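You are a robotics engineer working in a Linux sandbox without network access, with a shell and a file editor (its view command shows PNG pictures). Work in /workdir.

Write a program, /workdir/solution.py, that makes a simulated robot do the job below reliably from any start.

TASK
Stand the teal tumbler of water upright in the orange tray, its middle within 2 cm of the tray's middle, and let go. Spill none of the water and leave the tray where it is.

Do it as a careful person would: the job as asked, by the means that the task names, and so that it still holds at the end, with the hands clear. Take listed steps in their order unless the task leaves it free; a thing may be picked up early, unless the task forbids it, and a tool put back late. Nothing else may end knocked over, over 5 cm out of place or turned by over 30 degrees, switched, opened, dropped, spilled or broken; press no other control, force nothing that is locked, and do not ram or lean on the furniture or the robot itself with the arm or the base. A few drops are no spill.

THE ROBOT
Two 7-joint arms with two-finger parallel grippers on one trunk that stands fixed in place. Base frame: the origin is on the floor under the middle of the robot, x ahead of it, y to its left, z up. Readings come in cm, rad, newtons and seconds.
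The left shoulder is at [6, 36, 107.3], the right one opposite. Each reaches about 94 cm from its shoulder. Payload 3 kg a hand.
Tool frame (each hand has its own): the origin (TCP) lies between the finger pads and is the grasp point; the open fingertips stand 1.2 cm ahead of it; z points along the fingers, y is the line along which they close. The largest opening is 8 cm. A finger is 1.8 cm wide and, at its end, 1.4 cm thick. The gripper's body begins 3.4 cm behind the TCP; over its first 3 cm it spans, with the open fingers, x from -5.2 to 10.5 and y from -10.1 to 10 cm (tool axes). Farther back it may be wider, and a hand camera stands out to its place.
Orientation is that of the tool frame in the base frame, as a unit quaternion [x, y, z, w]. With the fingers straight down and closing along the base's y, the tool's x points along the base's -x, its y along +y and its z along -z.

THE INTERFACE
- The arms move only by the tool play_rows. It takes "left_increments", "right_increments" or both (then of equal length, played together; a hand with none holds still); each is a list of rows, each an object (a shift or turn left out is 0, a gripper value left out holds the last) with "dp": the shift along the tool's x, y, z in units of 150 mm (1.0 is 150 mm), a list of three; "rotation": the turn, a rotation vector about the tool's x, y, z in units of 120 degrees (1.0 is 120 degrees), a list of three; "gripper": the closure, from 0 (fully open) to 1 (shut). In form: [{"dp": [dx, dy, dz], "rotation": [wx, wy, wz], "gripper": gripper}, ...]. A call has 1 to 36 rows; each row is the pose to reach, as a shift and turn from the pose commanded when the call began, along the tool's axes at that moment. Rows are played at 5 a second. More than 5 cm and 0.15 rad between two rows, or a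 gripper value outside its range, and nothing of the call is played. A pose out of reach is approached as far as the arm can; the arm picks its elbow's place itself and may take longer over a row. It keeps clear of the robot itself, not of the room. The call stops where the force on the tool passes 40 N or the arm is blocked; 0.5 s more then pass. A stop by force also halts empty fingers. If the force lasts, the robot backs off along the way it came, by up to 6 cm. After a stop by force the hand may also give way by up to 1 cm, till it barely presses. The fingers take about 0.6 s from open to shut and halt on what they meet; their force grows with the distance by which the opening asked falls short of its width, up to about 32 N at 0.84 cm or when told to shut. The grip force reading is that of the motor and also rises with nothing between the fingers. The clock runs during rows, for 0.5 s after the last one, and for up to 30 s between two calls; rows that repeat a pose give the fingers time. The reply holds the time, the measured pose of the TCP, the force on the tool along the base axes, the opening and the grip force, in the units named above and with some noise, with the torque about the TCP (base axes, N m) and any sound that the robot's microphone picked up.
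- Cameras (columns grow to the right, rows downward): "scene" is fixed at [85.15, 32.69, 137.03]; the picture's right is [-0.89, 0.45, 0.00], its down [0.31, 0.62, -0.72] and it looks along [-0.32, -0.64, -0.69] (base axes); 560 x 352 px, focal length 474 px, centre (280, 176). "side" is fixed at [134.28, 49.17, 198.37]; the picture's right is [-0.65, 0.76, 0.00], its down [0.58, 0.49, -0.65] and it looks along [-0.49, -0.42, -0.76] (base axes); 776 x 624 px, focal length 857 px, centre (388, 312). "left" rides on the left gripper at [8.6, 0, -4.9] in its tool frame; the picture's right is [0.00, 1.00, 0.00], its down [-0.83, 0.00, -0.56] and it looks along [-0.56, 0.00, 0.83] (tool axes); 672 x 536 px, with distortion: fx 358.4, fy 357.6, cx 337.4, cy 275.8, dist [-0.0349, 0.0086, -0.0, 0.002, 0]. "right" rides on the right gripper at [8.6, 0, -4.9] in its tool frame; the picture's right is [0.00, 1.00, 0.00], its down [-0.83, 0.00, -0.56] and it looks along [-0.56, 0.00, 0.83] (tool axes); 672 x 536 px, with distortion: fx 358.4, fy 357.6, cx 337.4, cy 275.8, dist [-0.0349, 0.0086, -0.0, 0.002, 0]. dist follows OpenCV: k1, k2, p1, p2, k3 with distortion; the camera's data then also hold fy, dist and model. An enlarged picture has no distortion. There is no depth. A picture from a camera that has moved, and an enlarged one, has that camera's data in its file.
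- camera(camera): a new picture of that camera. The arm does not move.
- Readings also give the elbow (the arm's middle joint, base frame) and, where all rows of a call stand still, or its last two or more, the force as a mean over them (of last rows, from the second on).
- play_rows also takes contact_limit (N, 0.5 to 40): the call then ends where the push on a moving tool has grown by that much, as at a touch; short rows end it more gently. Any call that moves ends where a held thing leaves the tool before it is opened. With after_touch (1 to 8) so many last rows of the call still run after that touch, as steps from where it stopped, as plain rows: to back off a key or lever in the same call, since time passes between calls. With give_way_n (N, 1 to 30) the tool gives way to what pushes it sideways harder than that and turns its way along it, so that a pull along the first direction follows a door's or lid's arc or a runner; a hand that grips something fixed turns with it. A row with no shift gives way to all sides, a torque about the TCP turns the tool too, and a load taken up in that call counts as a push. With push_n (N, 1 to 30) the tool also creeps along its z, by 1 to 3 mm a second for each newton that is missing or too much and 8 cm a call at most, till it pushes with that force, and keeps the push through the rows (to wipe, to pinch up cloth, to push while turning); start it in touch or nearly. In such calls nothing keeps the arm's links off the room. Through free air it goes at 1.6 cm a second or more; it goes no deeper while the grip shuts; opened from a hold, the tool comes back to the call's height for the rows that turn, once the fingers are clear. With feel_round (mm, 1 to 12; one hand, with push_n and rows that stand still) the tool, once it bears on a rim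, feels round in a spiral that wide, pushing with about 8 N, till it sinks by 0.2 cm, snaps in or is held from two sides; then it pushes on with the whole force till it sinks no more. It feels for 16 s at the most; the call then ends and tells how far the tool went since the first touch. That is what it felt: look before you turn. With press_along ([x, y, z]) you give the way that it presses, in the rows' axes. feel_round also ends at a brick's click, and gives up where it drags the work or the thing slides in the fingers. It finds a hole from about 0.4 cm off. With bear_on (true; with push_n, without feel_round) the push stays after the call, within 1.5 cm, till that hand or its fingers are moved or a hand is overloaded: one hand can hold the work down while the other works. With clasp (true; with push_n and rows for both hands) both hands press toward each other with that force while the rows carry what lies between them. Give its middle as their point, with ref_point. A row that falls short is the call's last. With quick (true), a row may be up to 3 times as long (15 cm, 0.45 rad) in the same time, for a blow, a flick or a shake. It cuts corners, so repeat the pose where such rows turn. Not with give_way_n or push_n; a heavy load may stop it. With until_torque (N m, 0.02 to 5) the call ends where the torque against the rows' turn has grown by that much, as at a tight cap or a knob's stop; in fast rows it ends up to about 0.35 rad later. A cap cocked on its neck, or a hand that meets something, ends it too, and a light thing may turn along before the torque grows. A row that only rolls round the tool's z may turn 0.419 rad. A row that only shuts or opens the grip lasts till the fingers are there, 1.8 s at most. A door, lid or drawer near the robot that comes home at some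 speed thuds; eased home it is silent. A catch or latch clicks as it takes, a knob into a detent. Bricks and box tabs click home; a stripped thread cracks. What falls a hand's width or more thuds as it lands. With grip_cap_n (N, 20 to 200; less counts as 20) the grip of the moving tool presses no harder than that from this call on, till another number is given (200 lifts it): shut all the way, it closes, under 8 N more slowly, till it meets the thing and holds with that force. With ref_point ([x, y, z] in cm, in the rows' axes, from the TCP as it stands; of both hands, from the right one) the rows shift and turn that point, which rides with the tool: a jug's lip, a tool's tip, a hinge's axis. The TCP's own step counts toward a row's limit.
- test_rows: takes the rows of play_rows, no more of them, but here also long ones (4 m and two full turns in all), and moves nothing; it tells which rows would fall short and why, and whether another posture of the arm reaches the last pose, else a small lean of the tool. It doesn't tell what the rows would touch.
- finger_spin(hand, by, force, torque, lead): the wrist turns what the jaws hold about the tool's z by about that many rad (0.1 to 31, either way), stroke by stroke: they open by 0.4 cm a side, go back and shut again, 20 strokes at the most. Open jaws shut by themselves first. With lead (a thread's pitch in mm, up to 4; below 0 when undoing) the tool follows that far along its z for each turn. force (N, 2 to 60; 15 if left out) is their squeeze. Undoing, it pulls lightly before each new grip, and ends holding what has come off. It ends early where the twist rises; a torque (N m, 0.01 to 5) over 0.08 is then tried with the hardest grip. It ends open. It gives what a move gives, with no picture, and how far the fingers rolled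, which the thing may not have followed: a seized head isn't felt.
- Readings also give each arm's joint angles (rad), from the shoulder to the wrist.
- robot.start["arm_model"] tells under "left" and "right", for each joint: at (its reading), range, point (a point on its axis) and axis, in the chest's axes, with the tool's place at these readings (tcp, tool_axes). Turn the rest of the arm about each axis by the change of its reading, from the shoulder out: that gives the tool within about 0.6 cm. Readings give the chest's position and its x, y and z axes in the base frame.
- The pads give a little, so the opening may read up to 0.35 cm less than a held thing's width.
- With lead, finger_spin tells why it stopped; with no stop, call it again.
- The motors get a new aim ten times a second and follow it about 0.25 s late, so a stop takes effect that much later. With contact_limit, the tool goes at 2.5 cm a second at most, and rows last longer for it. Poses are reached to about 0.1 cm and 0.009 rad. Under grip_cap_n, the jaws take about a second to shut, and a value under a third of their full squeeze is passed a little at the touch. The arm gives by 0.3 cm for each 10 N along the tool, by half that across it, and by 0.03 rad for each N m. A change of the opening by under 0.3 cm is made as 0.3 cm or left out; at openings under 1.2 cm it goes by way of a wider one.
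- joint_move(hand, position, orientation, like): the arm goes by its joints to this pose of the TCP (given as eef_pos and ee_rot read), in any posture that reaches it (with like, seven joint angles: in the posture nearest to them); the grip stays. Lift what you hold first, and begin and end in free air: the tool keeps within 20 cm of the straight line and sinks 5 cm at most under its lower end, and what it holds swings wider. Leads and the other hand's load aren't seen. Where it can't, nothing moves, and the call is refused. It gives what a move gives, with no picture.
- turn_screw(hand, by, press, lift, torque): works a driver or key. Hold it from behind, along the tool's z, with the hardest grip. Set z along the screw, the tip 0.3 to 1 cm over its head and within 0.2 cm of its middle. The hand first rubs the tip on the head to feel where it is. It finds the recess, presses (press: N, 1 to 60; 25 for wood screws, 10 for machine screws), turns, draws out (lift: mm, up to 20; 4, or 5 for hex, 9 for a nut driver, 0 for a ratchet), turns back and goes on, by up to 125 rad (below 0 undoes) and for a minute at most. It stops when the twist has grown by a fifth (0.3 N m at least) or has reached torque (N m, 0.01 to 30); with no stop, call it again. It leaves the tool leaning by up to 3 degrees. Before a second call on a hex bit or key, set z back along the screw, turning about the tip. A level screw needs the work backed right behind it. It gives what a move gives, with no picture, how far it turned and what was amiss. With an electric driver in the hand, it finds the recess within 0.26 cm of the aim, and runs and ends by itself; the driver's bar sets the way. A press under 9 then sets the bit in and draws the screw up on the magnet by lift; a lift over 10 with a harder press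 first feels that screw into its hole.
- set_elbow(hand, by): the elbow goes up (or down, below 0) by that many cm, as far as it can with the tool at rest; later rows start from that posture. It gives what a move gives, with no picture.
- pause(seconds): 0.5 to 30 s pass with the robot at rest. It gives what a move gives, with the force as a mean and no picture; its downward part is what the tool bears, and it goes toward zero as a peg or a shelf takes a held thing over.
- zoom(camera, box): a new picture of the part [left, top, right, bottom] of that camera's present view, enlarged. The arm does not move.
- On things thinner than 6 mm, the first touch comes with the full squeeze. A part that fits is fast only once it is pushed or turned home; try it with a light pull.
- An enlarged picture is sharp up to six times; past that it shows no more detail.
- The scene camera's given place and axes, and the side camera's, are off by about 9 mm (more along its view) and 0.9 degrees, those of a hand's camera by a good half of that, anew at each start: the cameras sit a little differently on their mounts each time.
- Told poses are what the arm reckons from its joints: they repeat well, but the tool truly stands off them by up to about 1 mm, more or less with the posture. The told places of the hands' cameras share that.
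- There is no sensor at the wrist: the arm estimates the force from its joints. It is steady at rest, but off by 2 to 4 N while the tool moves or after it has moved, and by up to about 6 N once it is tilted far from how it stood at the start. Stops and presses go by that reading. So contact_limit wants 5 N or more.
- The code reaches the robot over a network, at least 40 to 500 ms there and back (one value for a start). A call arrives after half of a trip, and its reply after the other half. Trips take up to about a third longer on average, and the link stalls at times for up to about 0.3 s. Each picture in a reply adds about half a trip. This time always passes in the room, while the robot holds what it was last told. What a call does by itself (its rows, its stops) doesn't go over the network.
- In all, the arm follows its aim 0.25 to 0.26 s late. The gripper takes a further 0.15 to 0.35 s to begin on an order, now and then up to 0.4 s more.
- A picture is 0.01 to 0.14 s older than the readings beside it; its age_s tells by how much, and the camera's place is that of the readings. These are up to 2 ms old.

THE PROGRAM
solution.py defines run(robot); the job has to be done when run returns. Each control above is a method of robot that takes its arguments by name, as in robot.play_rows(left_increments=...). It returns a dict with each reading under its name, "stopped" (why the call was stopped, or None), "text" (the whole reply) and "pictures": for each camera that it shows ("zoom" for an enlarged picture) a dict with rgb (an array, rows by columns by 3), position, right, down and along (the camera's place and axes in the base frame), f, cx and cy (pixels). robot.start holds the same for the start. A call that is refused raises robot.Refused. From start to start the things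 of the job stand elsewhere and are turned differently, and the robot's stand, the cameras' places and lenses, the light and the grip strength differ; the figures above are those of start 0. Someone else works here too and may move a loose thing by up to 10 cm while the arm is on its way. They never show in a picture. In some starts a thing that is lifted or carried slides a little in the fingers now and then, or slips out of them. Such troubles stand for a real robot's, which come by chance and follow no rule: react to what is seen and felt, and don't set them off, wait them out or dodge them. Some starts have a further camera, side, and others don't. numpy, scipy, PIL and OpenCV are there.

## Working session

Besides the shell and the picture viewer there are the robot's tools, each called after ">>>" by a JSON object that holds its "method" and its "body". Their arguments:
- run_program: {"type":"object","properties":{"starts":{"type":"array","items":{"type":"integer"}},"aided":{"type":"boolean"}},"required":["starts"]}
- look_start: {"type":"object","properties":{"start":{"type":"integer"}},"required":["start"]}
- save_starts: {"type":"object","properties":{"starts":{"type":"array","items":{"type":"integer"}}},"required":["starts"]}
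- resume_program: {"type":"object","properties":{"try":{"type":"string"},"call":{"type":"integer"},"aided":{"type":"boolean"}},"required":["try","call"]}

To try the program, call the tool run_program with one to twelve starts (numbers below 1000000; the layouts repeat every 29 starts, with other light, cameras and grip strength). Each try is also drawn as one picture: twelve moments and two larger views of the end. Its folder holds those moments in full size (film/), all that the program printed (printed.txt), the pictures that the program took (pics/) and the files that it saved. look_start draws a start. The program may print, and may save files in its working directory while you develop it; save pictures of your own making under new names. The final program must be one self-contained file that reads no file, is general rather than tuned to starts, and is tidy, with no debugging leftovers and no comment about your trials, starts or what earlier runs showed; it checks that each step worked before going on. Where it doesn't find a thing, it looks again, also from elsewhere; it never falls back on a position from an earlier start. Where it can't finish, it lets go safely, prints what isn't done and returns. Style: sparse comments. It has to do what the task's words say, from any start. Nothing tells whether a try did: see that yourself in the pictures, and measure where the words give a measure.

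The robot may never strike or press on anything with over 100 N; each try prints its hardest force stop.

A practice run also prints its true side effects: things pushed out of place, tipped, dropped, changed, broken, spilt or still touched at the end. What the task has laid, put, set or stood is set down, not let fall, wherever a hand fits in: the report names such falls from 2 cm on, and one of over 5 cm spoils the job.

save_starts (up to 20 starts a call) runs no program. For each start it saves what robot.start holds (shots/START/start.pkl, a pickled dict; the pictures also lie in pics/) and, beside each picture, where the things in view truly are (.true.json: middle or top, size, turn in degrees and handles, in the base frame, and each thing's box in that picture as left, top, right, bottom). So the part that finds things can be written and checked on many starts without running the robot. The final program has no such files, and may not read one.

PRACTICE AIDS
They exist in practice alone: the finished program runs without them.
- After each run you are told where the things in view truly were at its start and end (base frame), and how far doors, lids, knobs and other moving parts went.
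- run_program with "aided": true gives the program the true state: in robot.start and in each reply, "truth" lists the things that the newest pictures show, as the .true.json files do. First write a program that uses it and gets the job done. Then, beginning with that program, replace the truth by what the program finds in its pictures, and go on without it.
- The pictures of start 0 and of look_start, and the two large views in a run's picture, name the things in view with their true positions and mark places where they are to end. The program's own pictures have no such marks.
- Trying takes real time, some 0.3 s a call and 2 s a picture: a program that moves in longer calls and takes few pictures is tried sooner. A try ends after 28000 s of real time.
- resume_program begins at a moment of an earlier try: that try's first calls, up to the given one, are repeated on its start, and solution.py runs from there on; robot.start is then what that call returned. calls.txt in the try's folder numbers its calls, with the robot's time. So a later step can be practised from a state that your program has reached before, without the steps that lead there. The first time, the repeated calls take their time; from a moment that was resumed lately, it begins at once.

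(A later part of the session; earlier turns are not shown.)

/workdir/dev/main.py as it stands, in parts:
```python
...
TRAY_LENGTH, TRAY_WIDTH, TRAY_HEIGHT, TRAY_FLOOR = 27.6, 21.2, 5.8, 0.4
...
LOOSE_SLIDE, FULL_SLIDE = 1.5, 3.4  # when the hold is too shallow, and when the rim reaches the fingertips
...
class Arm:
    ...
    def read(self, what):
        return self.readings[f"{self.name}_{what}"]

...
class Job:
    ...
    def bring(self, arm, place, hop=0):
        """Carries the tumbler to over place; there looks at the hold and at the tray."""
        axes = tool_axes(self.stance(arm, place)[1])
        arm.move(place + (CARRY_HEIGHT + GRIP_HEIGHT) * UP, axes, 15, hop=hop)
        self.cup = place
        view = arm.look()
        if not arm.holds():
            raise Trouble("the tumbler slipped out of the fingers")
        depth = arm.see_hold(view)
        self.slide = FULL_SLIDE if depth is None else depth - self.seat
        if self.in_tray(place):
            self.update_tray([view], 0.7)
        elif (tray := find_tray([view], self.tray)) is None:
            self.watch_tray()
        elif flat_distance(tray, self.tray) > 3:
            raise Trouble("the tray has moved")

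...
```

```bash
cd /workdir; sed -i 's/self.update_tray(\[view\], 0.7)/self.update_tray([view], TOLERANCE)/' dev/main.py; awk 'length>120{print FILENAME": "FNR}' dev/main.py; python -m pyflakes dev/main.py 2>/dev/null; sed -n '1,30p;200,216p;272,300p;408,720p' dev/main.py
```

```text
"""Stand the teal tumbler upright in the middle of the orange tray. Lengths in cm, angles in degrees."""
import cv2
import numpy as np
from scipy.optimize import least_squares
from scipy.spatial.transform import Rotation

UP = np.array([0.0, 0.0, 1.0])
CUP_HEIGHT, CUP_RIM, CUP_FOOT = 10.0, 3.68, 3.12
TRAY_LENGTH, TRAY_WIDTH, TRAY_HEIGHT, TRAY_FLOOR = 27.6, 21.2, 5.8, 0.4
SKIRTING = 1.0

CAMERA_PLACE = np.array([8.6, 0.0, -4.9])
CAMERA_AXES = np.array([[0, 1, 0], [-0.8271, 0, -0.5621], [-0.5621, 0, 0.8271]])
MOUNT_SPREAD = np.array([0.3, 0.3, 0.6, 0.4, 0.4, 0.4])

PITCH = 25  # keeps the palm off the wall, and off the rim at GRIP_HEIGHT
GRIP_HEIGHT = CUP_HEIGHT - 2.1
GRIP_FORCE = 20
LOOSE_SLIDE, FULL_SLIDE = 1.5, 3.4  # when the hold is too shallow, and when the rim reaches the fingertips
CARRY_HEIGHT = 4.0  # low, so that a dropped tumbler has not far to fall
CROSSING_HEIGHT = TRAY_HEIGHT + FULL_SLIDE + 0.5
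BESIDE_TRAY = TRAY_LENGTH / 2 + CUP_RIM + 3.5
REACH = 70.8
TOLERANCE = 1.3
ATTEMPTS = 10


class Trouble(Exception):
    """A step did not work."""

        return ((gap < outward) & (gap > -inward)).sum() / max(len(gap), 20)

    def orange_share(self, points):
        """Share of the outline's inside that is orange or out of the picture."""
        polygon = self.outline(points).astype(np.int32)
        inside = cv2.fillConvexPoly(np.zeros(self.orange.shape, np.uint8), polygon, 1) > 0
        return 1 - (inside & ~self.orange).sum() / max(cv2.contourArea(polygon), 1)

    def cup_match(self, points):
        """From 0 to 1: how well the outline follows edges and holds the teal patch."""
        found, tried = self.edges(points, 5)
        on_edges = np.exp(-(outside(self.outline(points), found) / 2.5) ** 2).sum() / max(tried, 30)
        return on_edges * (self.patch_match(points, "teal", 10) if self.patches["teal"] else 0.8)


def soften(gap, scale):
    return np.sign(gap) * np.sqrt(np.log1p((gap / scale) ** 2))
    return pose if max(view.patch_match(tray_at(pose), "orange", slack, slack) for view in views) > 0.6 else None


def find_cup(views, level, doubt):
    """The tumbler's rough place on a level known to within doubt, or None."""
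    views = [view for view in views if view.patches["teal"]]
    if not views:
        return None
    starts = [np.r_[view.guess("teal", 70, level + CUP_HEIGHT / 2)[:2], level] for view in views]
    place = fit_patches(views, "teal", cup_at, starts, [20, 20, doubt], (30, 10))
    return place if max(view.patch_match(cup_at(place), "teal", 12) for view in views) > 0.7 else None


def measure_cup(view, last):
    """The exact place of the tumbler, upright on the level of its last place, or None."""
    starts = [place for place in (last, find_cup([view], last[2], 0.02)) if place is not None]
    return fit_edges([view], cup_at, starts, [5, 5, 0.07])


def find_cup_in_tray(view, tray):
    """The place of the tumbler, upright on the tray's floor, from where it hides the orange; or None."""
    spots = [tray[:3] + turn("z", tray[3]) @ [x, y, TRAY_FLOOR] for x in range(-8, 9) for y in range(-5, 6)]
    spots.sort(key=lambda spot: view.orange_share(cup_at(spot)))
    place = fit_edges([view], cup_at, spots[:30], [5, 5, 0.3])
    return place if place is not None and view.orange_share(cup_at(place)) < 0.2 else None


def find_wall(views, cup, tray, headings):
    """Heading into the wall and its distance from the origin, from where the dark ledge ends; or None."""
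            raise Trouble("the fingers did not open")
        forward = self.pose()[1][:, 2] * [1, 1, 0] / np.sin(np.radians(PITCH))
        self.shift(6 * UP - 7 * forward, 8)


class Job:
    def __init__(self, robot):
        self.robot = robot
        self.arms = [Arm(robot, "left", 1), Arm(robot, "right", -1)]
        self.cameras = [name for name in robot.start["pictures"] if name not in ("left", "right")]
        self.watched = [View(robot.start["pictures"][name]) for name in self.cameras]
        self.cup = self.tray = self.wall = None
        self.seat = self.slide = 0.0

    def room(self, place):
        """Distance from the wall."""
        return self.wall[1] - place[:3] @ ahead(self.wall[0])

    def goal(self):
        return self.tray[:3] + TRAY_FLOOR * UP

    def in_tray(self, place):
        return np.all(np.abs((place - self.tray[:3]) @ turn("z", self.tray[3])) < [TRAY_LENGTH / 2, TRAY_WIDTH / 2, 5])

    def other(self, arm):
        return self.arms[arm is self.arms[0]]

    def stance(self, arm, place):
        """Cost and heading of the arm's best hold on a tumbler standing at place."""
        options = [(np.inf, self.wall[0])]
        for swing in range(-60, 61, 5):
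            forward, sideways = np.abs(ahead(swing)[:2])
            bulge = max(2.85 * forward + 1.8 * sideways, 10 * sideways)
            stretch = arm.stretch(place + GRIP_HEIGHT * UP, tool_axes(self.wall[0] + swing))
            if stretch < REACH and (swing == 0 or bulge + 0.8 < self.room(place)):
                options.append((abs(swing) / 8 + max(0, stretch - REACH + 3), self.wall[0] + swing))
        return min(options)

    def ledge_spots(self):
        """Free places on the ledge, from beside the tray to the tumbler."""
        inward = ahead(self.wall[0])
        along = np.cross(UP, inward)
        gap = (self.cup - self.tray[:3]) @ along
        return [self.tray[:3] + inward * (self.room(self.tray) - 8) + along * np.sign(gap) * distance
                for distance in np.arange(BESIDE_TRAY, max(abs(gap), BESIDE_TRAY + 1), 2)]

    def plan(self):
        """The arm that carries the tumbler and where to: the tray, or a spot on the ledge for the other arm."""
        goal = self.goal()
        options = []
        for arm in self.arms:
            fetch = self.stance(arm, self.cup)[0]
            options.append((fetch + self.stance(arm, goal)[0], arm, goal))
            deliver = self.stance(self.other(arm), goal)[0]
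            for spot in [] if self.in_tray(self.cup) else self.ledge_spots():
                handover = self.stance(arm, spot)[0] + self.stance(self.other(arm), spot)[0]
                options.append((100 + fetch + handover + deliver, arm, spot))
        cost, arm, target = min(options, key=lambda option: option[0])
        return (arm, target) if np.isfinite(cost) else (None, None)

    def travel(self, arm, place, axes):
        """Moves high up and away from the wall where the way is long."""
        here, now = arm.pose()
        if flat_distance(here, place) > 15:
            top = max(here[2], place[2])
            back = max(0, 18 - self.room(here)) * ahead(self.wall[0]) if self.wall else 0
            clear = arm.reachable(np.r_[here[:2], top] - back, now)
            if np.linalg.norm(clear - here) > 1:
                arm.move(clear, now)
            if top > place[2] + 2:
                arm.move(arm.reachable(np.r_[place[:2], top], axes), axes)
        arm.move(arm.reachable(place, axes), axes)

    def park(self, arm, swing=0, pitch=0):
        place, axes = np.array([42.0, 36 * arm.side, 103]), tool_axes(swing * arm.side, pitch)
        here, now = arm.pose()
        if np.linalg.norm(here - place) > 1 or not np.allclose(now, axes, atol=0.05):
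            self.travel(arm, place, axes)

    def fixed_views(self):
        return [View(self.robot.camera(camera=name)["pictures"][name]) for name in self.cameras]

    def survey(self, views=None):
        """Finds the tray, the tumbler and the wall roughly, looking from elsewhere until all are seen."""
        for lookout in (None, (0, 0), (-35, 20), (35, 20)):
            if lookout:
                for arm in self.arms:
                    self.park(arm, *lookout)
            if lookout or not views:
                views = self.fixed_views() + [arm.look() for arm in self.arms]
            tray = find_tray(views)
            cup = None if tray is None else find_cup(views, tray[2], 0.3)
            if cup is None:
                continue
            bearing = np.degrees(np.arctan2(cup[1] + tray[1], cup[0] + tray[0]))
            wall = self.wall or find_wall(views, cup, tray, np.arange(bearing - 70, bearing + 70, 2))
            if wall:
                self.cup, self.tray, self.wall = cup, tray, wall
                return
        if tray is None or not self.wall:
            raise Trouble("the tumbler and the tray were not both found on the ledge")
        # Shaded inside the tray, the tumbler may show no teal at all, so that is where to look closely.
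        self.tray = tray
        self.cup = self.goal()

    def look_from(self, arm, place, front, above, pitch, roll=0):
        """A picture with the hand so far in front of a tumbler at place, and above its rim."""
        front += max(0, CUP_RIM - self.room(place))
        place = place - front * ahead(self.wall[0]) + (CUP_HEIGHT + above) * UP
        self.travel(arm, place, tool_axes(self.wall[0], pitch, roll))
        return arm.look()

    def inspect(self, arm):
        """Measures the tray, the tumbler from several sides, and how the hand's camera sits on its mount."""
        def shape(x):
            arm.mount[:] = x[3:]
            return cup_at(x[:3])

        reaches_tray = np.isfinite(self.stance(arm, self.goal())[0])
        tray_views = [self.look_from(arm, self.goal(), 14, 12, 0)] if reaches_tray else []
        views = [self.look_from(arm, self.cup, 14, 12, 0)]
        rough = find_cup(views, self.cup[2], 0.3)
        if rough is None or flat_distance(rough, self.tray) < TRAY_LENGTH / 2:
            rough = find_cup_in_tray(views[0], self.tray)
        if rough is None:
            raise Trouble("the tumbler was not seen standing where it was expected")
        self.cup = rough
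        views += [self.look_from(arm, self.cup, *pose) for pose in ((10, 7, 20, 30), (10, 7, 20, -30), (9, 4, 42))]
        mount = arm.mount.copy()
        starts = [np.r_[place, mount] for place in (rough, find_cup(views, rough[2], 3)) if place is not None]
        found = fit_edges(views, shape, starts, np.r_[5, 5, 5, MOUNT_SPREAD], (16, 10, 5, 3))
        arm.mount[:] = mount if found is None else found[3:]
        if found is None:
            raise Trouble("the tumbler was not seen standing still and upright")
        self.cup = found[:3]
        self.tray[2] = self.cup[2] - TRAY_FLOOR * self.in_tray(self.cup)
        if reaches_tray and not self.update_tray(tray_views):
            raise Trouble("the tray is not where it was seen")
        headings = self.wall[0] + np.arange(-4, 4.1, 0.5)
        self.wall = find_wall(views, np.r_[self.cup[:2], self.tray[2]], self.tray, headings) or self.wall

    def update_tray(self, views, slack=0):
        """Whether the tray is seen. Its known pose is kept where the views agree with it to within slack."""
        tray = find_tray(views, self.tray)
        if tray is not None and flat_distance(tray, self.tray) >= slack:
            self.tray = tray
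        return tray is not None

    def watch_tray(self):
        """Objects if the fixed cameras agree that the tray has moved since they were last asked."""
        earlier, self.watched = self.watched, self.fixed_views()
        poses = [[find_tray([view], self.tray) for view in pair] for pair in zip(earlier, self.watched)]
        shifts = [flat_distance(old, new) for old, new in poses if old is not None and new is not None]
        if min(shifts, default=0) > 2:
            raise Trouble("the tray has moved")

    def grasp(self, arm):
        """Slides the open fingers round the tumbler from the front, looking at every stage, and shuts them."""
        heading = self.stance(arm, self.cup)[1]
        axes = tool_axes(heading)
        for front, above, speed in ((6, 4.5, 12), (6, 0, 8), (2.5, 0, 4), (0, 0, 2.5)):
            arm.move(self.cup + (GRIP_HEIGHT + above) * UP - front * ahead(heading), axes, speed)
            view = arm.look()
            seen = measure_cup(view, self.cup)
            if seen is None or flat_distance(seen, self.cup) > (1.0 if front > 5 else 0.5):
                raise Trouble("the tumbler has moved")
            sideways = np.cross(UP, ahead(heading))
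            self.cup = self.cup + sideways * ((seen - self.cup) @ sideways)
        arm.grip(1.0)
        self.slide, depth = 0.0, arm.see_hold(arm.look())
        if depth is None:
            raise Trouble("the fingers did not shut on the tumbler")
        self.seat = depth

    def bring(self, arm, place, hop=0):
        """Carries the tumbler to over place; there looks at the hold and at the tray."""
        axes = tool_axes(self.stance(arm, place)[1])
        arm.move(place + (CARRY_HEIGHT + GRIP_HEIGHT) * UP, axes, 15, hop=hop)
        self.cup = place
        view = arm.look()
        if not arm.holds():
            raise Trouble("the tumbler slipped out of the fingers")
        depth = arm.see_hold(view)
        self.slide = FULL_SLIDE if depth is None else depth - self.seat
        if self.in_tray(place):
            self.update_tray([view], TOLERANCE)
        elif (tray := find_tray([view], self.tray)) is None:
            self.watch_tray()
        elif flat_distance(tray, self.tray) > 3:
            raise Trouble("the tray has moved")

    def carry(self, arm, target):
        """Takes the tumbler to over its target, or only up to the tray if the hold has become too shallow."""
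        self.watch_tray()
        off_wall = max(0, CUP_RIM + 1.5 - self.room(self.cup)) * ahead(self.wall[0])
        arm.shift(CARRY_HEIGHT * UP - off_wall, 7)
        if self.in_tray(self.cup) == self.in_tray(target):
            self.bring(arm, target)
        else:
            beside = self.ledge_spots()[0]
            if flat_distance(self.cup, beside) > 1:
                self.bring(arm, beside)
            if self.slide < LOOSE_SLIDE:
                self.bring(arm, target, hop=CROSSING_HEIGHT - CARRY_HEIGHT)
        if self.in_tray(self.cup) and flat_distance(self.cup, self.tray) > 0.3:
            self.bring(arm, self.goal())

    def set_down(self, arm):
        standing = self.cup + GRIP_HEIGHT * UP
        stopped = arm.glide(standing + (self.slide + 1.2) * UP, arm.pose()[1], 6, contact_limit=12)
        if stopped and arm.pose()[0][2] > standing[2] + FULL_SLIDE + 1:
            raise Trouble(f"the tumbler did not get down ({stopped})")
        arm.touch_down(self.cup[2])
        if not arm.holds():
            raise Trouble("the tumbler slipped out of the fingers")
        arm.release()

    def check(self, arm):
        """Whether the tumbler is seen upright in the middle of the tray."""
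        view = self.look_from(arm, self.cup, 14, 12, 0)
        seen = find_cup_in_tray(view, self.tray) if self.update_tray([view]) else None
        if seen is None:
            return False
        self.cup = seen
        return flat_distance(self.cup, self.tray) < TOLERANCE

    def put_back(self, arm):
        here, axes = arm.pose()
        if flat_distance(here, self.cup) > 2.5:
            top = self.tray[2] + CROSSING_HEIGHT + GRIP_HEIGHT
            arm.move(np.r_[here[:2], top], axes, 6)
            arm.move(np.r_[self.cup[:2], top], tool_axes(self.stance(arm, self.cup)[1]), 12)
        if arm.pose()[0][2] > self.cup[2] + GRIP_HEIGHT + 0.5:
            self.set_down(arm)
        else:
            arm.release()

    def recover(self, arm):
        """Sets a held tumbler down, if possible at its last halt; leaves the hand open and clear."""
        arm.settle()
        try:
            if arm.holds():
                self.put_back(arm)
        except (Trouble, self.robot.Refused):
            if arm.holds():
                arm.touch_down(self.cup[2])
            if arm.holds():
                arm.grip(0.0)
        # Fingers that shut on nothing may be inside the rim, so they rise before they open.
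        here, axes = arm.pose()
        clear = self.cup[2] + CUP_HEIGHT + 5
        if here[2] < clear:
            arm.glide(np.r_[here[:2], clear] - 1.5 * ahead(self.wall[0]), axes, 6)
        if arm.read("gripper_width") < 7.7:
            arm.grip(0.0)

    def attempt(self, arm):
        """Moves the tumbler once if need be; whether it then stands in the middle of the tray."""
        self.park(self.other(arm))
        self.inspect(arm)
        if flat_distance(self.cup, self.tray) > TOLERANCE:
            carrier, target = self.plan()
            if carrier is None:
                raise Trouble("the tumbler or the tray is out of reach")
            if carrier is not arm:
                return False
            self.grasp(arm)
            self.carry(arm, target)
            self.set_down(arm)
        return self.in_tray(self.cup) and self.check(arm)

    def work(self):
        self.survey(self.watched + [View(self.robot.start["pictures"][arm.name]) for arm in self.arms])
        for _ in range(ATTEMPTS):
            arm = self.plan()[0] or min(self.arms, key=lambda arm: np.linalg.norm(self.cup - arm.shoulder))
            try:
                if self.attempt(arm):
                    return
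            except (Trouble, self.robot.Refused) as trouble:
                print("Setback:", trouble)
                self.recover(arm)
                self.survey()
        raise Trouble("no attempt is left")


def run(robot):
    try:
        Job(robot).work()
    except (Trouble, robot.Refused) as trouble:
        print("Not done: the tumbler is not known to stand in the middle of the tray;", trouble)
    else:
        print("Done: the tumbler stands in the middle of the tray.")
```

```bash
cd /workdir; python - <<'E'
s=open('dev/main.py').read()
a='"""Objects if the fixed cameras agree that the tray has moved since they were last asked."""'
assert a in s
s=s.replace(a,'"""Raises Trouble if the fixed cameras, each against its own earlier picture, show the tray moved."""')
a='CROSSING_HEIGHT = TRAY_HEIGHT + FULL_SLIDE + 0.5\n'
s=s.replace(a,'CROSSING_HEIGHT = TRAY_HEIGHT + FULL_SLIDE + 0.5  # clears the rim even if the tumbler slides\n')
open('dev/main.py','w').write(s)
E
cp dev/main.py solution.py; python -c "import solution"; grep -n -E "open\(|pickle|truth|#" solution.py; wc -l solution.py
```

```text
16:PITCH = 25  # keeps the palm off the wall, and off the rim at GRIP_HEIGHT
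19:LOOSE_SLIDE, FULL_SLIDE = 1.5, 3.4  # when the hold is too shallow, and when the rim reaches the fingertips
20:CARRY_HEIGHT = 4.0  # low, so that a dropped tumbler has not far to fall
21:CROSSING_HEIGHT = TRAY_HEIGHT + FULL_SLIDE + 0.5  # clears the rim even if the tumbler slides
235:            # A border inside the outline may be that of something in front, so it counts for less.
400:            # The force reading drifts, so a touch higher up counts only if the next push gets no lower.
509:        # Shaded inside the tray, the tumbler may show no teal at all, so that is where to look closely.
656:        # Fingers that shut on nothing may be inside the rim, so they rise before they open.
699 solution.py
```

>>> {"method": "run_program", "body": {"starts": [200,201,202,203,204,205,206,207,208,209,210,211]}}

```text
start 200: the program ran to its end; ended at 131 s after 93 calls; force stops 0; side effects: none; picture: runs/020_start200/film.png
truly, at the start (base frame, cm): teal tumbler middle [56.5, -32.4, 70.1], turned -96.0 degrees; tray top [80.8, -9.7, 65.5], turned -136.0 degrees; flush knob middle [69.8, -31.3, 104.4], slid to -0.0 (shut 0.0, open 0.8); orange tray middle [80.8, -9.7, 68.0], turned -136.0 degrees; inlet hose middle [29.9, -67.3, 60.9]
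truly, at the end (base frame, cm): teal tumbler middle [81.0, -9.9, 70.5], turned -97.0 degrees; tray top [80.8, -9.7, 65.5], turned -136.0 degrees; orange tray middle [80.8, -9.7, 68.0], turned -136.0 degrees; flush knob middle [69.8, -31.3, 104.4], slid to -0.0 (shut 0.0, open 0.8); hand spray lever middle [82.5, 0.7, 47.3], turned to -0.0 degrees (shut 0.0, open 8.0); angle valve knob middle [75.7, -0.4, 45.9], turned to 0.0 degrees (shut 0.0, open 90.0); chrome hand spray middle [80.5, 2.6, 45.1], turned -135.0 degrees
truly, parts that move: flush knob slides from 0 (shut) to 8 (open) mm: -0 at the start, -0 to -0 on the way, -0 at the end; angle valve knob turns from 0 (shut) to 90 (open) degrees: 0 at the start, 0 to 0 on the way, 0 at the end; hand spray lever turns from 0 (shut) to 8 (open) degrees: -0 at the start, -0 to -0 on the way, -0 at the end; toilet lid turns from 0 (shut) to 98 (open) degrees: -0 at the start, -0 to -0 on the way, -0 at the end; toilet seat turns from 0 (shut) to 96 (open) degrees: -0 at the start, -0 to -0 on the way, -0 at the end
Setback: the right hand did not get there (stopped in row 5 (right hand): the held thing left the tool; the commanded pose is now the measured one)
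Done: the tumbler stands in the middle of the tray.

start 201: the program ran to its end; ended at 83 s after 48 calls; force stops 0; side effects: none; picture: runs/020_start201/film.png
truly, at the start (base frame, cm): teal tumbler middle [73.7, -9.0, 70.1], turned -162.0 degrees; tray top [68.9, 35.3, 65.5], turned -91.0 degrees; flush knob middle [76.5, 12.2, 104.4], slid to -0.0 (shut 0.0, open 0.8); orange tray middle [68.9, 35.3, 68.0], turned -91.0 degrees
truly, at the end (base frame, cm): teal tumbler middle [69.1, 35.3, 70.5], turned -163.0 degrees; tray top [69.0, 35.3, 65.5], turned -91.0 degrees; orange tray middle [69.0, 35.3, 68.0], turned -91.0 degrees; flush knob middle [76.5, 12.2, 104.4], slid to -0.0 (shut 0.0, open 0.8); hand spray lever middle [62.9, 43.8, 47.3], turned to -0.0 degrees (shut 0.0, open 8.0); angle valve knob middle [58.9, 38.2, 45.9], turned to 0.0 degrees (shut 0.0, open 90.0); chrome hand spray middle [60.1, 43.8, 45.1], turned -90.0 degrees
truly, parts that move: flush knob slides from 0 (shut) to 8 (open) mm: -0 at the start, -0 to -0 on the way, -0 at the end; hand spray lever turns from 0 (shut) to 8 (open) degrees: -0 at the start, -0 to -0 on the way, -0 at the end; angle valve knob turns from 0 (shut) to 90 (open) degrees: 0 at the start, 0 to 0 on the way, 0 at the end
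Done: the tumbler stands in the middle of the tray.

start 202: the program ran to its end; ended at 69 s after 48 calls; force stops 0; side effects: none; picture: runs/020_start202/film.png
truly, at the start (base frame, cm): teal tumbler middle [70.0, -1.8, 70.1], turned -92.0 degrees; tray top [64.0, 40.2, 65.5], turned -91.0 degrees; orange tray middle [64.0, 40.2, 68.0], turned -91.0 degrees; flush knob middle [71.5, 17.2, 104.4], slid to -0.0 (shut 0.0, open 0.8); inlet hose middle [68.7, -36.5, 60.9]
truly, at the end (base frame, cm): teal tumbler middle [63.9, 40.2, 70.5], turned -92.0 degrees; tray top [64.0, 40.2, 65.5], turned -91.0 degrees; orange tray middle [64.0, 40.2, 68.0], turned -91.0 degrees; flush knob middle [71.5, 17.2, 104.4], slid to -0.0 (shut 0.0, open 0.8); hand spray lever middle [57.9, 48.8, 47.3], turned to -0.0 degrees (shut 0.0, open 8.0); angle valve knob middle [53.9, 43.2, 45.9], turned to 0.0 degrees (shut 0.0, open 90.0); chrome hand spray middle [55.1, 48.8, 45.1], turned -90.0 degrees
truly, parts that move: flush knob slides from 0 (shut) to 8 (open) mm: -0 at the start, -0 to -0 on the way, -0 at the end; hand spray lever turns from 0 (shut) to 8 (open) degrees: -0 at the start, -0 to -0 on the way, -0 at the end; angle valve knob turns from 0 (shut) to 90 (open) degrees: 0 at the start, 0 to 0 on the way, 0 at the end
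Done: the tumbler stands in the middle of the tray.

start 203: the program ran to its end; ended at 80 s after 52 calls; force stops 0; side effects: none; picture: runs/020_start203/film.png
truly, at the start (base frame, cm): teal tumbler middle [65.4, -31.3, 70.1], turned -23.0 degrees; tray top [80.8, -9.7, 65.5], turned -136.0 degrees; flush knob middle [69.8, -31.3, 104.4], slid to -0.0 (shut 0.0, open 0.8); washer inlet knob middle [28.1, -68.4, 100.0], turned to 0.0 degrees (shut 0.0, open 90.0); orange tray middle [80.8, -9.7, 68.0], turned -136.0 degrees
truly, at the end (base frame, cm): teal tumbler middle [80.9, -9.6, 70.5], turned -22.0 degrees; tray top [80.8, -9.7, 65.5], turned -136.0 degrees; orange tray middle [80.8, -9.7, 68.0], turned -136.0 degrees; flush knob middle [69.8, -31.3, 104.4], slid to -0.0 (shut 0.0, open 0.8); hand spray lever middle [82.5, 0.7, 47.3], turned to -0.0 degrees (shut 0.0, open 8.0); angle valve knob middle [75.7, -0.4, 45.9], turned to 0.0 degrees (shut 0.0, open 90.0); chrome hand spray middle [80.5, 2.6, 45.1], turned -135.0 degrees
truly, parts that move: flush knob slides from 0 (shut) to 8 (open) mm: -0 at the start, -0 to -0 on the way, -0 at the end; washer inlet knob turns from 0 (shut) to 90 (open) degrees: 0 at the start, 0 to 0 on the way, 0 at the end; hand spray lever turns from 0 (shut) to 8 (open) degrees: -0 at the start, -0 to -0 on the way, -0 at the end; angle valve knob turns from 0 (shut) to 90 (open) degrees: 0 at the start, 0 to 0 on the way, 0 at the end; toilet lid turns from 0 (shut) to 98 (open) degrees: -0 at the start, -0 to -0 on the way, -0 at the end; toilet seat turns from 0 (shut) to 96 (open) degrees: -0 at the start, -0 to -0 on the way, -0 at the end
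Done: the tumbler stands in the middle of the tray.

start 204: the program ran to its end; ended at 129 s after 93 calls; force stops 0; side effects: none; picture: runs/020_start204/film.png
truly, at the start (base frame, cm): teal tumbler middle [64.1, -28.9, 70.1], turned -134.0 degrees; tray top [80.8, -9.7, 65.5], turned -136.0 degrees; flush knob middle [69.8, -31.3, 104.4], slid to -0.0 (shut 0.0, open 0.8)
truly, at the end (base frame, cm): teal tumbler middle [80.9, -9.6, 70.5], turned -130.0 degrees; tray top [80.8, -9.7, 65.5], turned -136.0 degrees; orange tray middle [80.8, -9.7, 68.0], turned -136.0 degrees; flush knob middle [69.8, -31.3, 104.4], slid to -0.0 (shut 0.0, open 0.8); hand spray lever middle [82.5, 0.7, 47.3], turned to -0.0 degrees (shut 0.0, open 8.0); angle valve knob middle [75.7, -0.4, 45.9], turned to 0.0 degrees (shut 0.0, open 90.0); chrome hand spray middle [80.5, 2.6, 45.1], turned -135.0 degrees
truly, parts that move: flush knob slides from 0 (shut) to 8 (open) mm: -0 at the start, -0 to -0 on the way, -0 at the end; hand spray lever turns from 0 (shut) to 8 (open) degrees: -0 at the start, -0 to -0 on the way, -0 at the end; angle valve knob turns from 0 (shut) to 90 (open) degrees: 0 at the start, 0 to 0 on the way, 0 at the end; toilet lid turns from 0 (shut) to 98 (open) degrees: -0 at the start, -0 to -0 on the way, -0 at the end; toilet seat turns from 0 (shut) to 96 (open) degrees: -0 at the start, -0 to -0 on the way, -0 at the end
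Setback: the right hand did not get there (stopped in row 5 (right hand): the held thing left the tool; the commanded pose is now the measured one)
Done: the tumbler stands in the middle of the tray.

start 205: the program ran to its end; ended at 79 s after 48 calls; force stops 0; side effects: none; picture: runs/020_start205/film.png
truly, at the start (base frame, cm): teal tumbler middle [75.5, 13.4, 70.1], turned 84.0 degrees; tray top [68.9, 35.3, 65.5], turned -91.0 degrees; orange tray middle [68.9, 35.3, 68.0], turned -91.0 degrees; flush knob middle [76.5, 12.2, 104.4], slid to -0.0 (shut 0.0, open 0.8); hand spray lever middle [62.9, 43.8, 47.3], turned to -0.0 degrees (shut 0.0, open 8.0); chrome hand spray middle [60.1, 43.8, 45.1], turned -90.0 degrees; angle valve knob middle [58.9, 38.2, 45.9], turned to 0.0 degrees (shut 0.0, open 90.0)
truly, at the end (base frame, cm): teal tumbler middle [69.1, 35.2, 70.5], turned 84.0 degrees; tray top [69.0, 35.3, 65.5], turned -91.0 degrees; orange tray middle [69.0, 35.3, 68.0], turned -91.0 degrees; flush knob middle [76.5, 12.2, 104.4], slid to -0.0 (shut 0.0, open 0.8); hand spray lever middle [62.9, 43.8, 47.3], turned to -0.0 degrees (shut 0.0, open 8.0); angle valve knob middle [58.9, 38.2, 45.9], turned to 0.0 degrees (shut 0.0, open 90.0); chrome hand spray middle [60.1, 43.8, 45.1], turned -90.0 degrees
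truly, parts that move: flush knob slides from 0 (shut) to 8 (open) mm: -0 at the start, -0 to -0 on the way, -0 at the end; hand spray lever turns from 0 (shut) to 8 (open) degrees: -0 at the start, -0 to -0 on the way, -0 at the end; angle valve knob turns from 0 (shut) to 90 (open) degrees: 0 at the start, 0 to 0 on the way, 0 at the end; toilet seat turns from 0 (shut) to 96 (open) degrees: -0 at the start, -0 to -0 on the way, -0 at the end; toilet lid turns from 0 (shut) to 98 (open) degrees: -0 at the start, -0 to -0 on the way, -0 at the end
Done: the tumbler stands in the middle of the tray.

start 206: the program ran to its end; ended at 84 s after 48 calls; force stops 0; side effects: none; picture: runs/020_start206/film.png
truly, at the start (base frame, cm): teal tumbler middle [77.8, -7.4, 70.1], turned -17.0 degrees; tray top [73.9, 30.3, 65.5], turned -91.0 degrees; orange tray middle [73.9, 30.3, 68.0], turned -91.0 degrees; washer lid middle [47.2, -73.0, 62.4], turned to -0.0 degrees (shut 0.0, open 104.0); washer inlet knob middle [78.2, -48.5, 100.0], turned to 0.0 degrees (shut 0.0, open 90.0); wash timer middle [75.1, -69.2, 64.1], turned to 0.0 degrees (shut 0.0, open 270.0); hand spray lever middle [67.9, 38.8, 47.3], turned to -0.0 degrees (shut 0.0, open 8.0); chrome hand spray middle [65.1, 38.8, 45.1], turned -90.0 degrees; drain dial middle [75.1, -85.0, 64.1], turned to 0.0 degrees (shut 0.0, open 60.0); angle valve knob middle [63.9, 33.2, 45.9], turned to 0.0 degrees (shut 0.0, open 90.0)
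truly, at the end (base frame, cm): teal tumbler middle [74.0, 30.2, 70.5], turned -11.0 degrees; tray top [74.0, 30.2, 65.5], turned -91.0 degrees; orange tray middle [74.0, 30.2, 68.0], turned -91.0 degrees; flush knob middle [81.5, 7.2, 104.4], slid to -0.0 (shut 0.0, open 0.8); washer inlet knob middle [78.2, -48.5, 100.0], turned to 0.0 degrees (shut 0.0, open 90.0); hand spray lever middle [67.9, 38.8, 47.3], turned to -0.0 degrees (shut 0.0, open 8.0); angle valve knob middle [63.9, 33.2, 45.9], turned to 0.0 degrees (shut 0.0, open 90.0); chrome hand spray middle [65.1, 38.8, 45.1], turned -90.0 degrees
truly, parts that move: washer lid turns from 0 (shut) to 104 (open) degrees: -0 at the start, -0 to -0 on the way, -0 at the end; washer inlet knob turns from 0 (shut) to 90 (open) degrees: 0 at the start, 0 to 0 on the way, 0 at the end; wash timer turns from 0 (shut) to 270 (open) degrees: 0 at the start, 0 to 0 on the way, 0 at the end; hand spray lever turns from 0 (shut) to 8 (open) degrees: -0 at the start, -0 to -0 on the way, -0 at the end; drain dial turns from 0 (shut) to 60 (open) degrees: 0 at the start, 0 to 0 on the way, 0 at the end; angle valve knob turns from 0 (shut) to 90 (open) degrees: 0 at the start, 0 to 0 on the way, 0 at the end; flush knob slides from 0 (shut) to 8 (open) mm: -0 at the start, -0 to -0 on the way, -0 at the end; toilet seat turns from 0 (shut) to 96 (open) degrees: -0 at the start, -0 to -0 on the way, -0 at the end
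Done: the tumbler stands in the middle of the tray.

start 207: the program ran to its end; ended at 133 s after 84 calls; force stops 0; side effects: none; picture: runs/020_start207/film.png
truly, at the start (base frame, cm): teal tumbler middle [75.7, -13.4, 70.1], turned -115.0 degrees; tray top [68.9, 30.3, 65.5], turned -91.0 degrees; orange tray middle [68.9, 30.3, 68.0], turned -91.0 degrees; flush knob middle [76.5, 7.2, 104.4], slid to -0.0 (shut 0.0, open 0.8); washer inlet knob middle [73.2, -48.5, 100.0], turned to 0.0 degrees (shut 0.0, open 90.0); hand spray lever middle [62.9, 38.8, 47.3], turned to -0.0 degrees (shut 0.0, open 8.0)
truly, at the end (base frame, cm): teal tumbler middle [69.1, 30.3, 70.5], turned -114.0 degrees; tray top [69.0, 30.3, 65.5], turned -91.0 degrees; orange tray middle [69.0, 30.3, 68.0], turned -91.0 degrees; washer inlet knob middle [73.2, -48.5, 100.0], turned to 0.0 degrees (shut 0.0, open 90.0); flush knob middle [76.5, 7.2, 104.4], slid to -0.0 (shut 0.0, open 0.8); hand spray lever middle [62.9, 38.8, 47.3], turned to -0.0 degrees (shut 0.0, open 8.0); angle valve knob middle [58.9, 33.2, 45.9], turned to 0.0 degrees (shut 0.0, open 90.0); chrome hand spray middle [60.1, 38.8, 45.1], turned -90.0 degrees
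truly, parts that move: flush knob slides from 0 (shut) to 8 (open) mm: -0 at the start, -0 to -0 on the way, -0 at the end; washer inlet knob turns from 0 (shut) to 90 (open) degrees: 0 at the start, 0 to 0 on the way, 0 at the end; hand spray lever turns from 0 (shut) to 8 (open) degrees: -0 at the start, -0 to -0 on the way, -0 at the end; tap lever turns from 0 (shut) to 90 (open) degrees: 0 at the start, 0 to 0 on the way, 0 at the end; angle valve knob turns from 0 (shut) to 90 (open) degrees: 0 at the start, 0 to 0 on the way, 0 at the end; toilet lid turns from 0 (shut) to 98 (open) degrees: -0 at the start, -0 to -0 on the way, -0 at the end; toilet seat turns from 0 (shut) to 96 (open) degrees: -0 at the start, -0 to -0 on the way, -0 at the end
Done: the tumbler stands in the middle of the tray.

start 208: the program ran to its end; ended at 93 s after 48 calls; force stops 0; side effects: none; picture: runs/020_start208/film.png
truly, at the start (base frame, cm): teal tumbler middle [67.4, -14.5, 70.1], turned 93.0 degrees; tray top [69.0, 30.2, 65.5], turned -91.0 degrees; orange tray middle [69.0, 30.2, 68.0], turned -91.0 degrees; flush knob middle [76.5, 7.2, 104.4], slid to -0.0 (shut 0.0, open 0.8); inlet hose middle [73.7, -46.5, 60.9]; hand spray lever middle [62.9, 38.8, 47.3], turned to -0.0 degrees (shut 0.0, open 8.0)
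truly, at the end (base frame, cm): teal tumbler middle [69.0, 30.3, 70.5], turned 93.0 degrees; tray top [69.0, 30.2, 65.5], turned -91.0 degrees; orange tray middle [69.0, 30.2, 68.0], turned -91.0 degrees; flush knob middle [76.5, 7.2, 104.4], slid to -0.0 (shut 0.0, open 0.8); hand spray lever middle [62.9, 38.8, 47.3], turned to -0.0 degrees (shut 0.0, open 8.0); angle valve knob middle [58.9, 33.2, 45.9], turned to 0.0 degrees (shut 0.0, open 90.0); chrome hand spray middle [60.1, 38.8, 45.1], turned -90.0 degrees
truly, parts that move: flush knob slides from 0 (shut) to 8 (open) mm: -0 at the start, -0 to -0 on the way, -0 at the end; hand spray lever turns from 0 (shut) to 8 (open) degrees: -0 at the start, -0 to -0 on the way, -0 at the end; angle valve knob turns from 0 (shut) to 90 (open) degrees: 0 at the start, 0 to 0 on the way, 0 at the end; toilet seat turns from 0 (shut) to 96 (open) degrees: -0 at the start, -0 to -0 on the way, -0 at the end; toilet lid turns from 0 (shut) to 98 (open) degrees: -0 at the start, -0 to -0 on the way, -0 at the end
Done: the tumbler stands in the middle of the tray.

start 209: the program ran to its end; ended at 76 s after 48 calls; force stops 0; side effects: none; picture: runs/020_start209/film.png
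truly, at the start (base frame, cm): teal tumbler middle [64.6, 2.5, 70.1], turned -177.0 degrees; tray top [63.9, 40.3, 65.5], turned -91.0 degrees; orange tray middle [63.9, 40.3, 68.0], turned -91.0 degrees
truly, at the end (base frame, cm): teal tumbler middle [64.0, 40.2, 70.5], turned -179.0 degrees; tray top [64.0, 40.2, 65.5], turned -91.0 degrees; orange tray middle [64.0, 40.2, 68.0], turned -91.0 degrees; flush knob middle [71.5, 17.2, 104.4], slid to -0.0 (shut 0.0, open 0.8); hand spray lever middle [57.9, 48.8, 47.3], turned to -0.0 degrees (shut 0.0, open 8.0); angle valve knob middle [53.9, 43.2, 45.9], turned to 0.0 degrees (shut 0.0, open 90.0); chrome hand spray middle [55.1, 48.8, 45.1], turned -90.0 degrees
truly, parts that move: hand spray lever turns from 0 (shut) to 8 (open) degrees: -0 at the start, -0 to -0 on the way, -0 at the end; angle valve knob turns from 0 (shut) to 90 (open) degrees: 0 at the start, 0 to 0 on the way, 0 at the end; toilet seat turns from 0 (shut) to 96 (open) degrees: -0 at the start, -0 to -0 on the way, -0 at the end; toilet lid turns from 0 (shut) to 98 (open) degrees: -0 at the start, -0 to -0 on the way, -0 at the end; flush knob slides from 0 (shut) to 8 (open) mm: -0 at the start, -0 to -0 on the way, -0 at the end
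Done: the tumbler stands in the middle of the tray.

start 210: the program ran to its end; ended at 82 s after 48 calls; force stops 0; side effects: none; picture: runs/020_start210/film.png
truly, at the start (base frame, cm): teal tumbler middle [58.1, -32.4, 70.1], turned -125.0 degrees; tray top [83.1, -5.9, 65.5], turned 52.0 degrees; flush knob middle [69.8, -31.3, 104.4], slid to -0.0 (shut 0.0, open 0.8); orange tray middle [83.1, -5.9, 68.0], turned 52.0 degrees; washer inlet knob middle [28.1, -68.4, 100.0], turned to 0.0 degrees (shut 0.0, open 90.0)
truly, at the end (base frame, cm): teal tumbler middle [83.1, -5.8, 70.5], turned -102.0 degrees; tray top [83.1, -5.9, 65.5], turned 52.0 degrees; orange tray middle [83.1, -5.9, 68.0], turned 52.0 degrees; flush knob middle [69.8, -31.3, 104.4], slid to -0.0 (shut 0.0, open 0.8); hand spray lever middle [82.5, 0.7, 47.3], turned to -0.0 degrees (shut 0.0, open 8.0); chrome hand spray middle [80.5, 2.6, 45.1], turned -135.0 degrees; angle valve knob middle [75.7, -0.4, 45.9], turned to 0.0 degrees (shut 0.0, open 90.0)
truly, parts that move: flush knob slides from 0 (shut) to 8 (open) mm: -0 at the start, -0 to -0 on the way, -0 at the end; washer inlet knob turns from 0 (shut) to 90 (open) degrees: 0 at the start, 0 to 0 on the way, 0 at the end; hand spray lever turns from 0 (shut) to 8 (open) degrees: -0 at the start, -0 to -0 on the way, -0 at the end; angle valve knob turns from 0 (shut) to 90 (open) degrees: 0 at the start, 0 to 0 on the way, 0 at the end; toilet lid turns from 0 (shut) to 98 (open) degrees: -0 at the start, -0 to -0 on the way, -0 at the end; toilet seat turns from 0 (shut) to 96 (open) degrees: -0 at the start, -0 to -0 on the way, -0 at the end
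Done: the tumbler stands in the middle of the tray.

start 211: the program ran to its end; ended at 75 s after 48 calls; force stops 0; side effects: none; picture: runs/020_start211/film.png
truly, at the start (base frame, cm): teal tumbler middle [77.0, -2.0, 70.1], turned 113.0 degrees; tray top [73.9, 30.3, 65.5], turned -91.0 degrees; flush knob middle [81.5, 7.2, 104.4], slid to -0.0 (shut 0.0, open 0.8); orange tray middle [73.9, 30.3, 68.0], turned -91.0 degrees
truly, at the end (base frame, cm): teal tumbler middle [74.0, 30.4, 70.5], turned 113.0 degrees; tray top [74.0, 30.3, 65.5], turned -91.0 degrees; orange tray middle [74.0, 30.3, 68.0], turned -91.0 degrees; flush knob middle [81.5, 7.2, 104.4], slid to -0.0 (shut 0.0, open 0.8); hand spray lever middle [67.9, 38.8, 47.3], turned to -0.0 degrees (shut 0.0, open 8.0); angle valve knob middle [63.9, 33.2, 45.9], turned to 0.0 degrees (shut 0.0, open 90.0); chrome hand spray middle [65.1, 38.8, 45.1], turned -90.0 degrees
truly, parts that move: flush knob slides from 0 (shut) to 8 (open) mm: -0 at the start, -0 to -0 on the way, -0 at the end; angle valve knob turns from 0 (shut) to 90 (open) degrees: 0 at the start, 0 to 0 on the way, 0 at the end; hand spray lever turns from 0 (shut) to 8 (open) degrees: -0 at the start, -0 to -0 on the way, -0 at the end; toilet seat turns from 0 (shut) to 96 (open) degrees: -0 at the start, -0 to -0 on the way, -0 at the end; toilet lid turns from 0 (shut) to 98 (open) degrees: -0 at the start, -0 to -0 on the way, -0 at the end
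Done: the tumbler stands in the middle of the tray.
```

View /workdir/runs/020_start204/film.png

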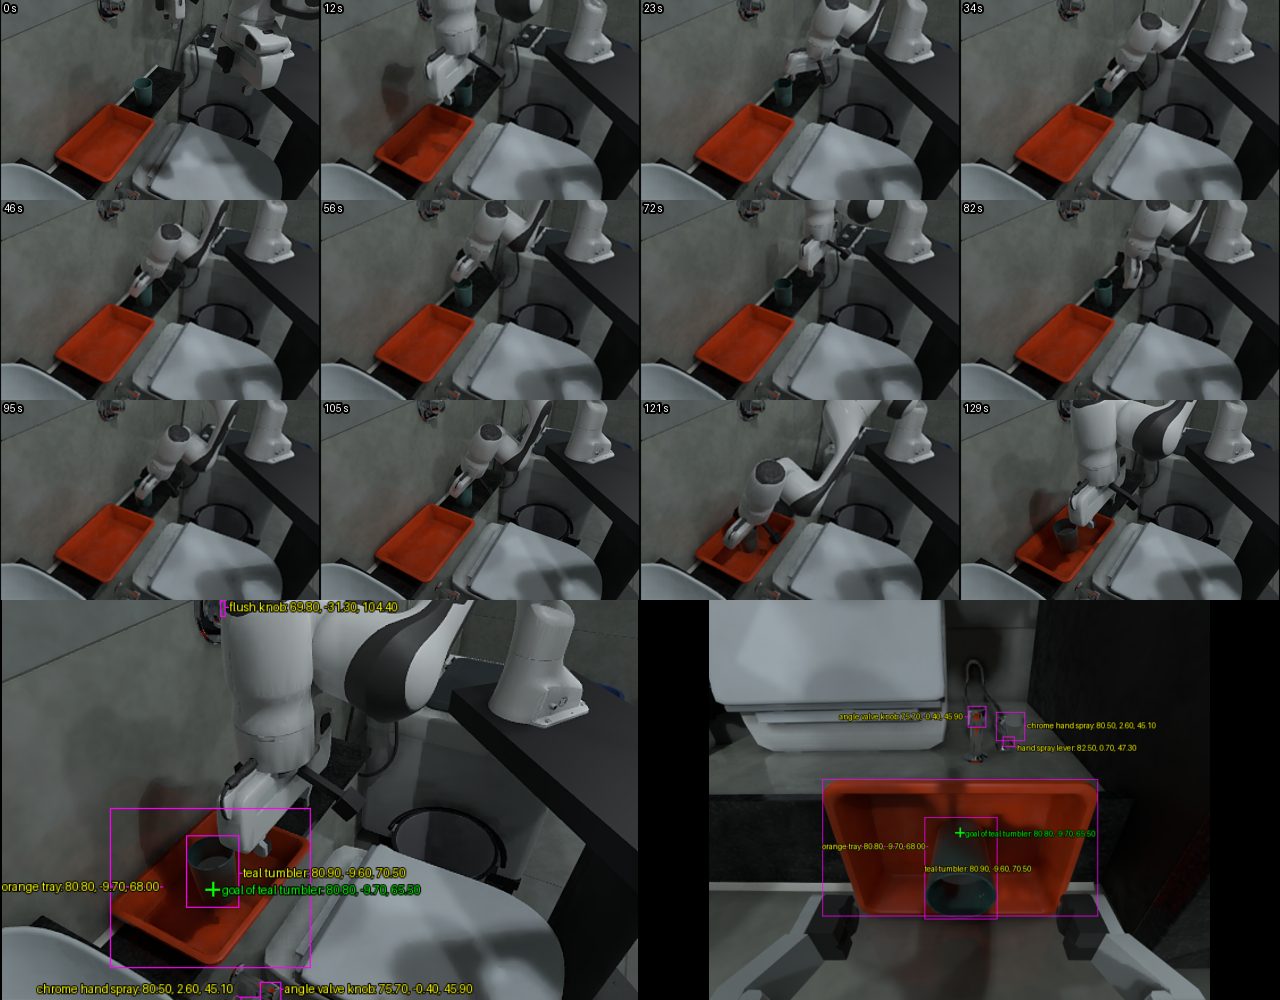

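View /workdir/runs/020_start207/film.png

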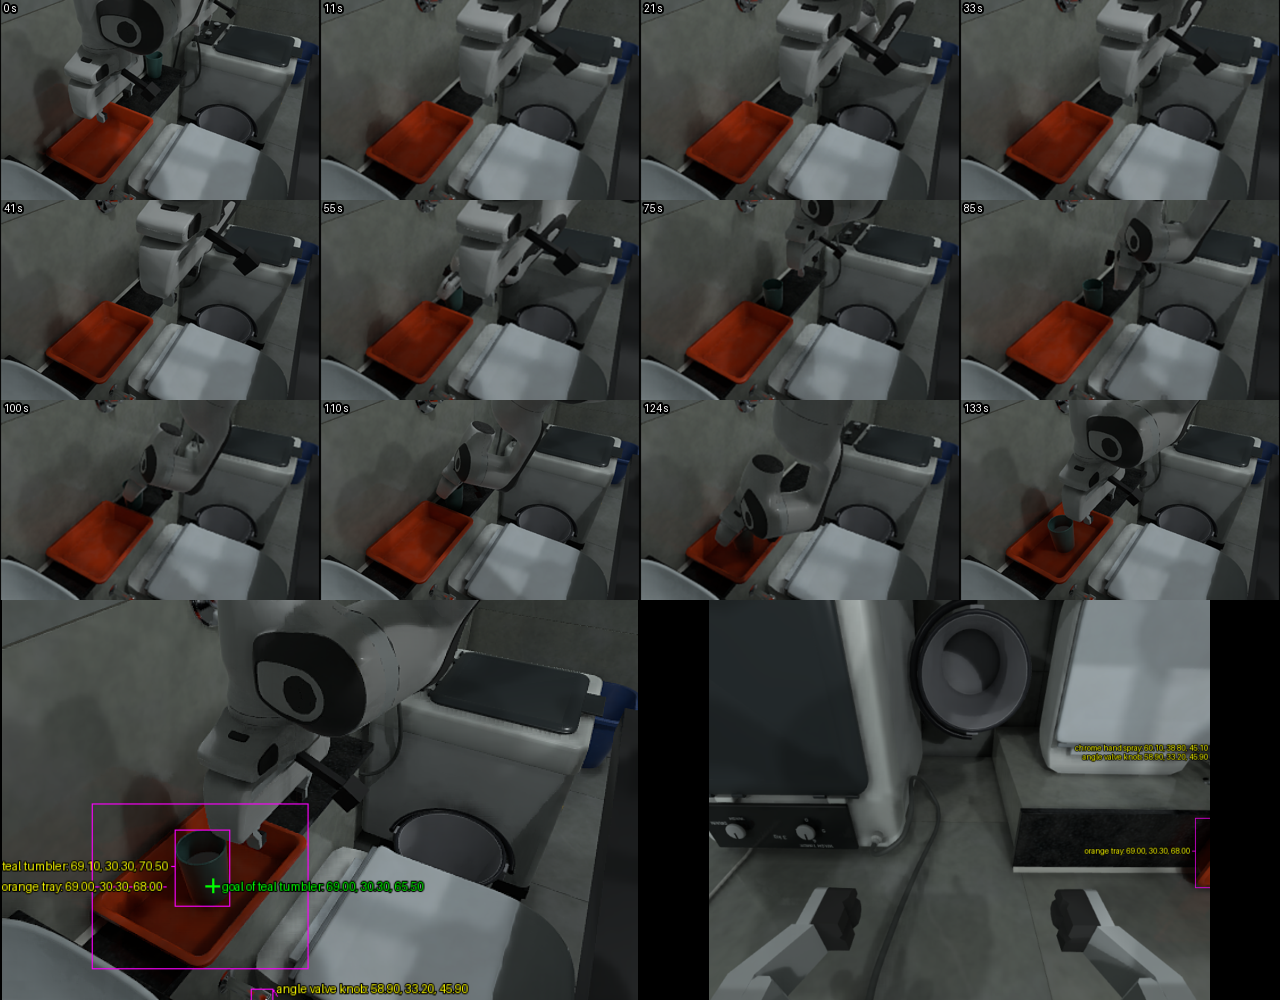

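```bash
cd /workdir; cmp solution.py dev/main.py && cmp solution.py runs/020_start211/solution.py && echo same; for s in 200 204 207; do echo == $s; sed -n '30,44p' runs/020_start$s/calls.txt | tr '\n' ';'; echo; done; python - <<'E'
import cv2, glob, numpy as np
t=[]
for d in sorted(glob.glob('runs/020_start*')):
    f=sorted(glob.glob(d+'/pics/*_left.png')+glob.glob(d+'/pics/*_right.png'))[-1]
    im=cv2.resize(cv2.imread(f),(320,255)); im=(255*(im/255)**0.7).astype(np.uint8)
    cv2.putText(im,d[-3:],(5,20),0,0.6,(0,255,255),2); t.append(im)
cv2.imwrite('dev/ends.png',np.vstack([np.hstack(t[i:i+4]) for i in (0,4,8)]))
E
```

```text
same
== 200
30 48.1 s play_rows;31 49.2 s pause;32 49.4 s camera;33 49.8 s camera;34 50.0 s camera;35 51.9 s play_rows;36 53.1 s pause;37 54.8 s play_rows;38 57.4 s play_rows;39 57.6 s camera;40 57.9 s camera;41 59.2 s pause;42 59.4 s camera;43 60.7 s pause;44 60.9 s camera;
== 204
30 46.0 s pause;31 46.2 s camera;32 49.1 s play_rows;33 50.2 s pause;34 50.4 s camera;35 50.7 s camera;36 50.9 s camera;37 53.4 s play_rows;38 54.5 s pause;39 56.1 s play_rows;40 59.0 s play_rows;41 59.2 s camera;42 59.4 s camera;43 60.7 s pause;44 60.9 s camera;
== 207
30 41.4 s camera;31 41.7 s camera;32 43.8 s play_rows;33 46.9 s play_rows;34 48.2 s pause;35 48.4 s camera;36 50.5 s play_rows;37 55.2 s play_rows;38 57.7 s play_rows;39 60.4 s play_rows;40 63.2 s play_rows;41 67.9 s play_rows;42 70.4 s play_rows;43 71.7 s pause;44 71.9 s camera;
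```

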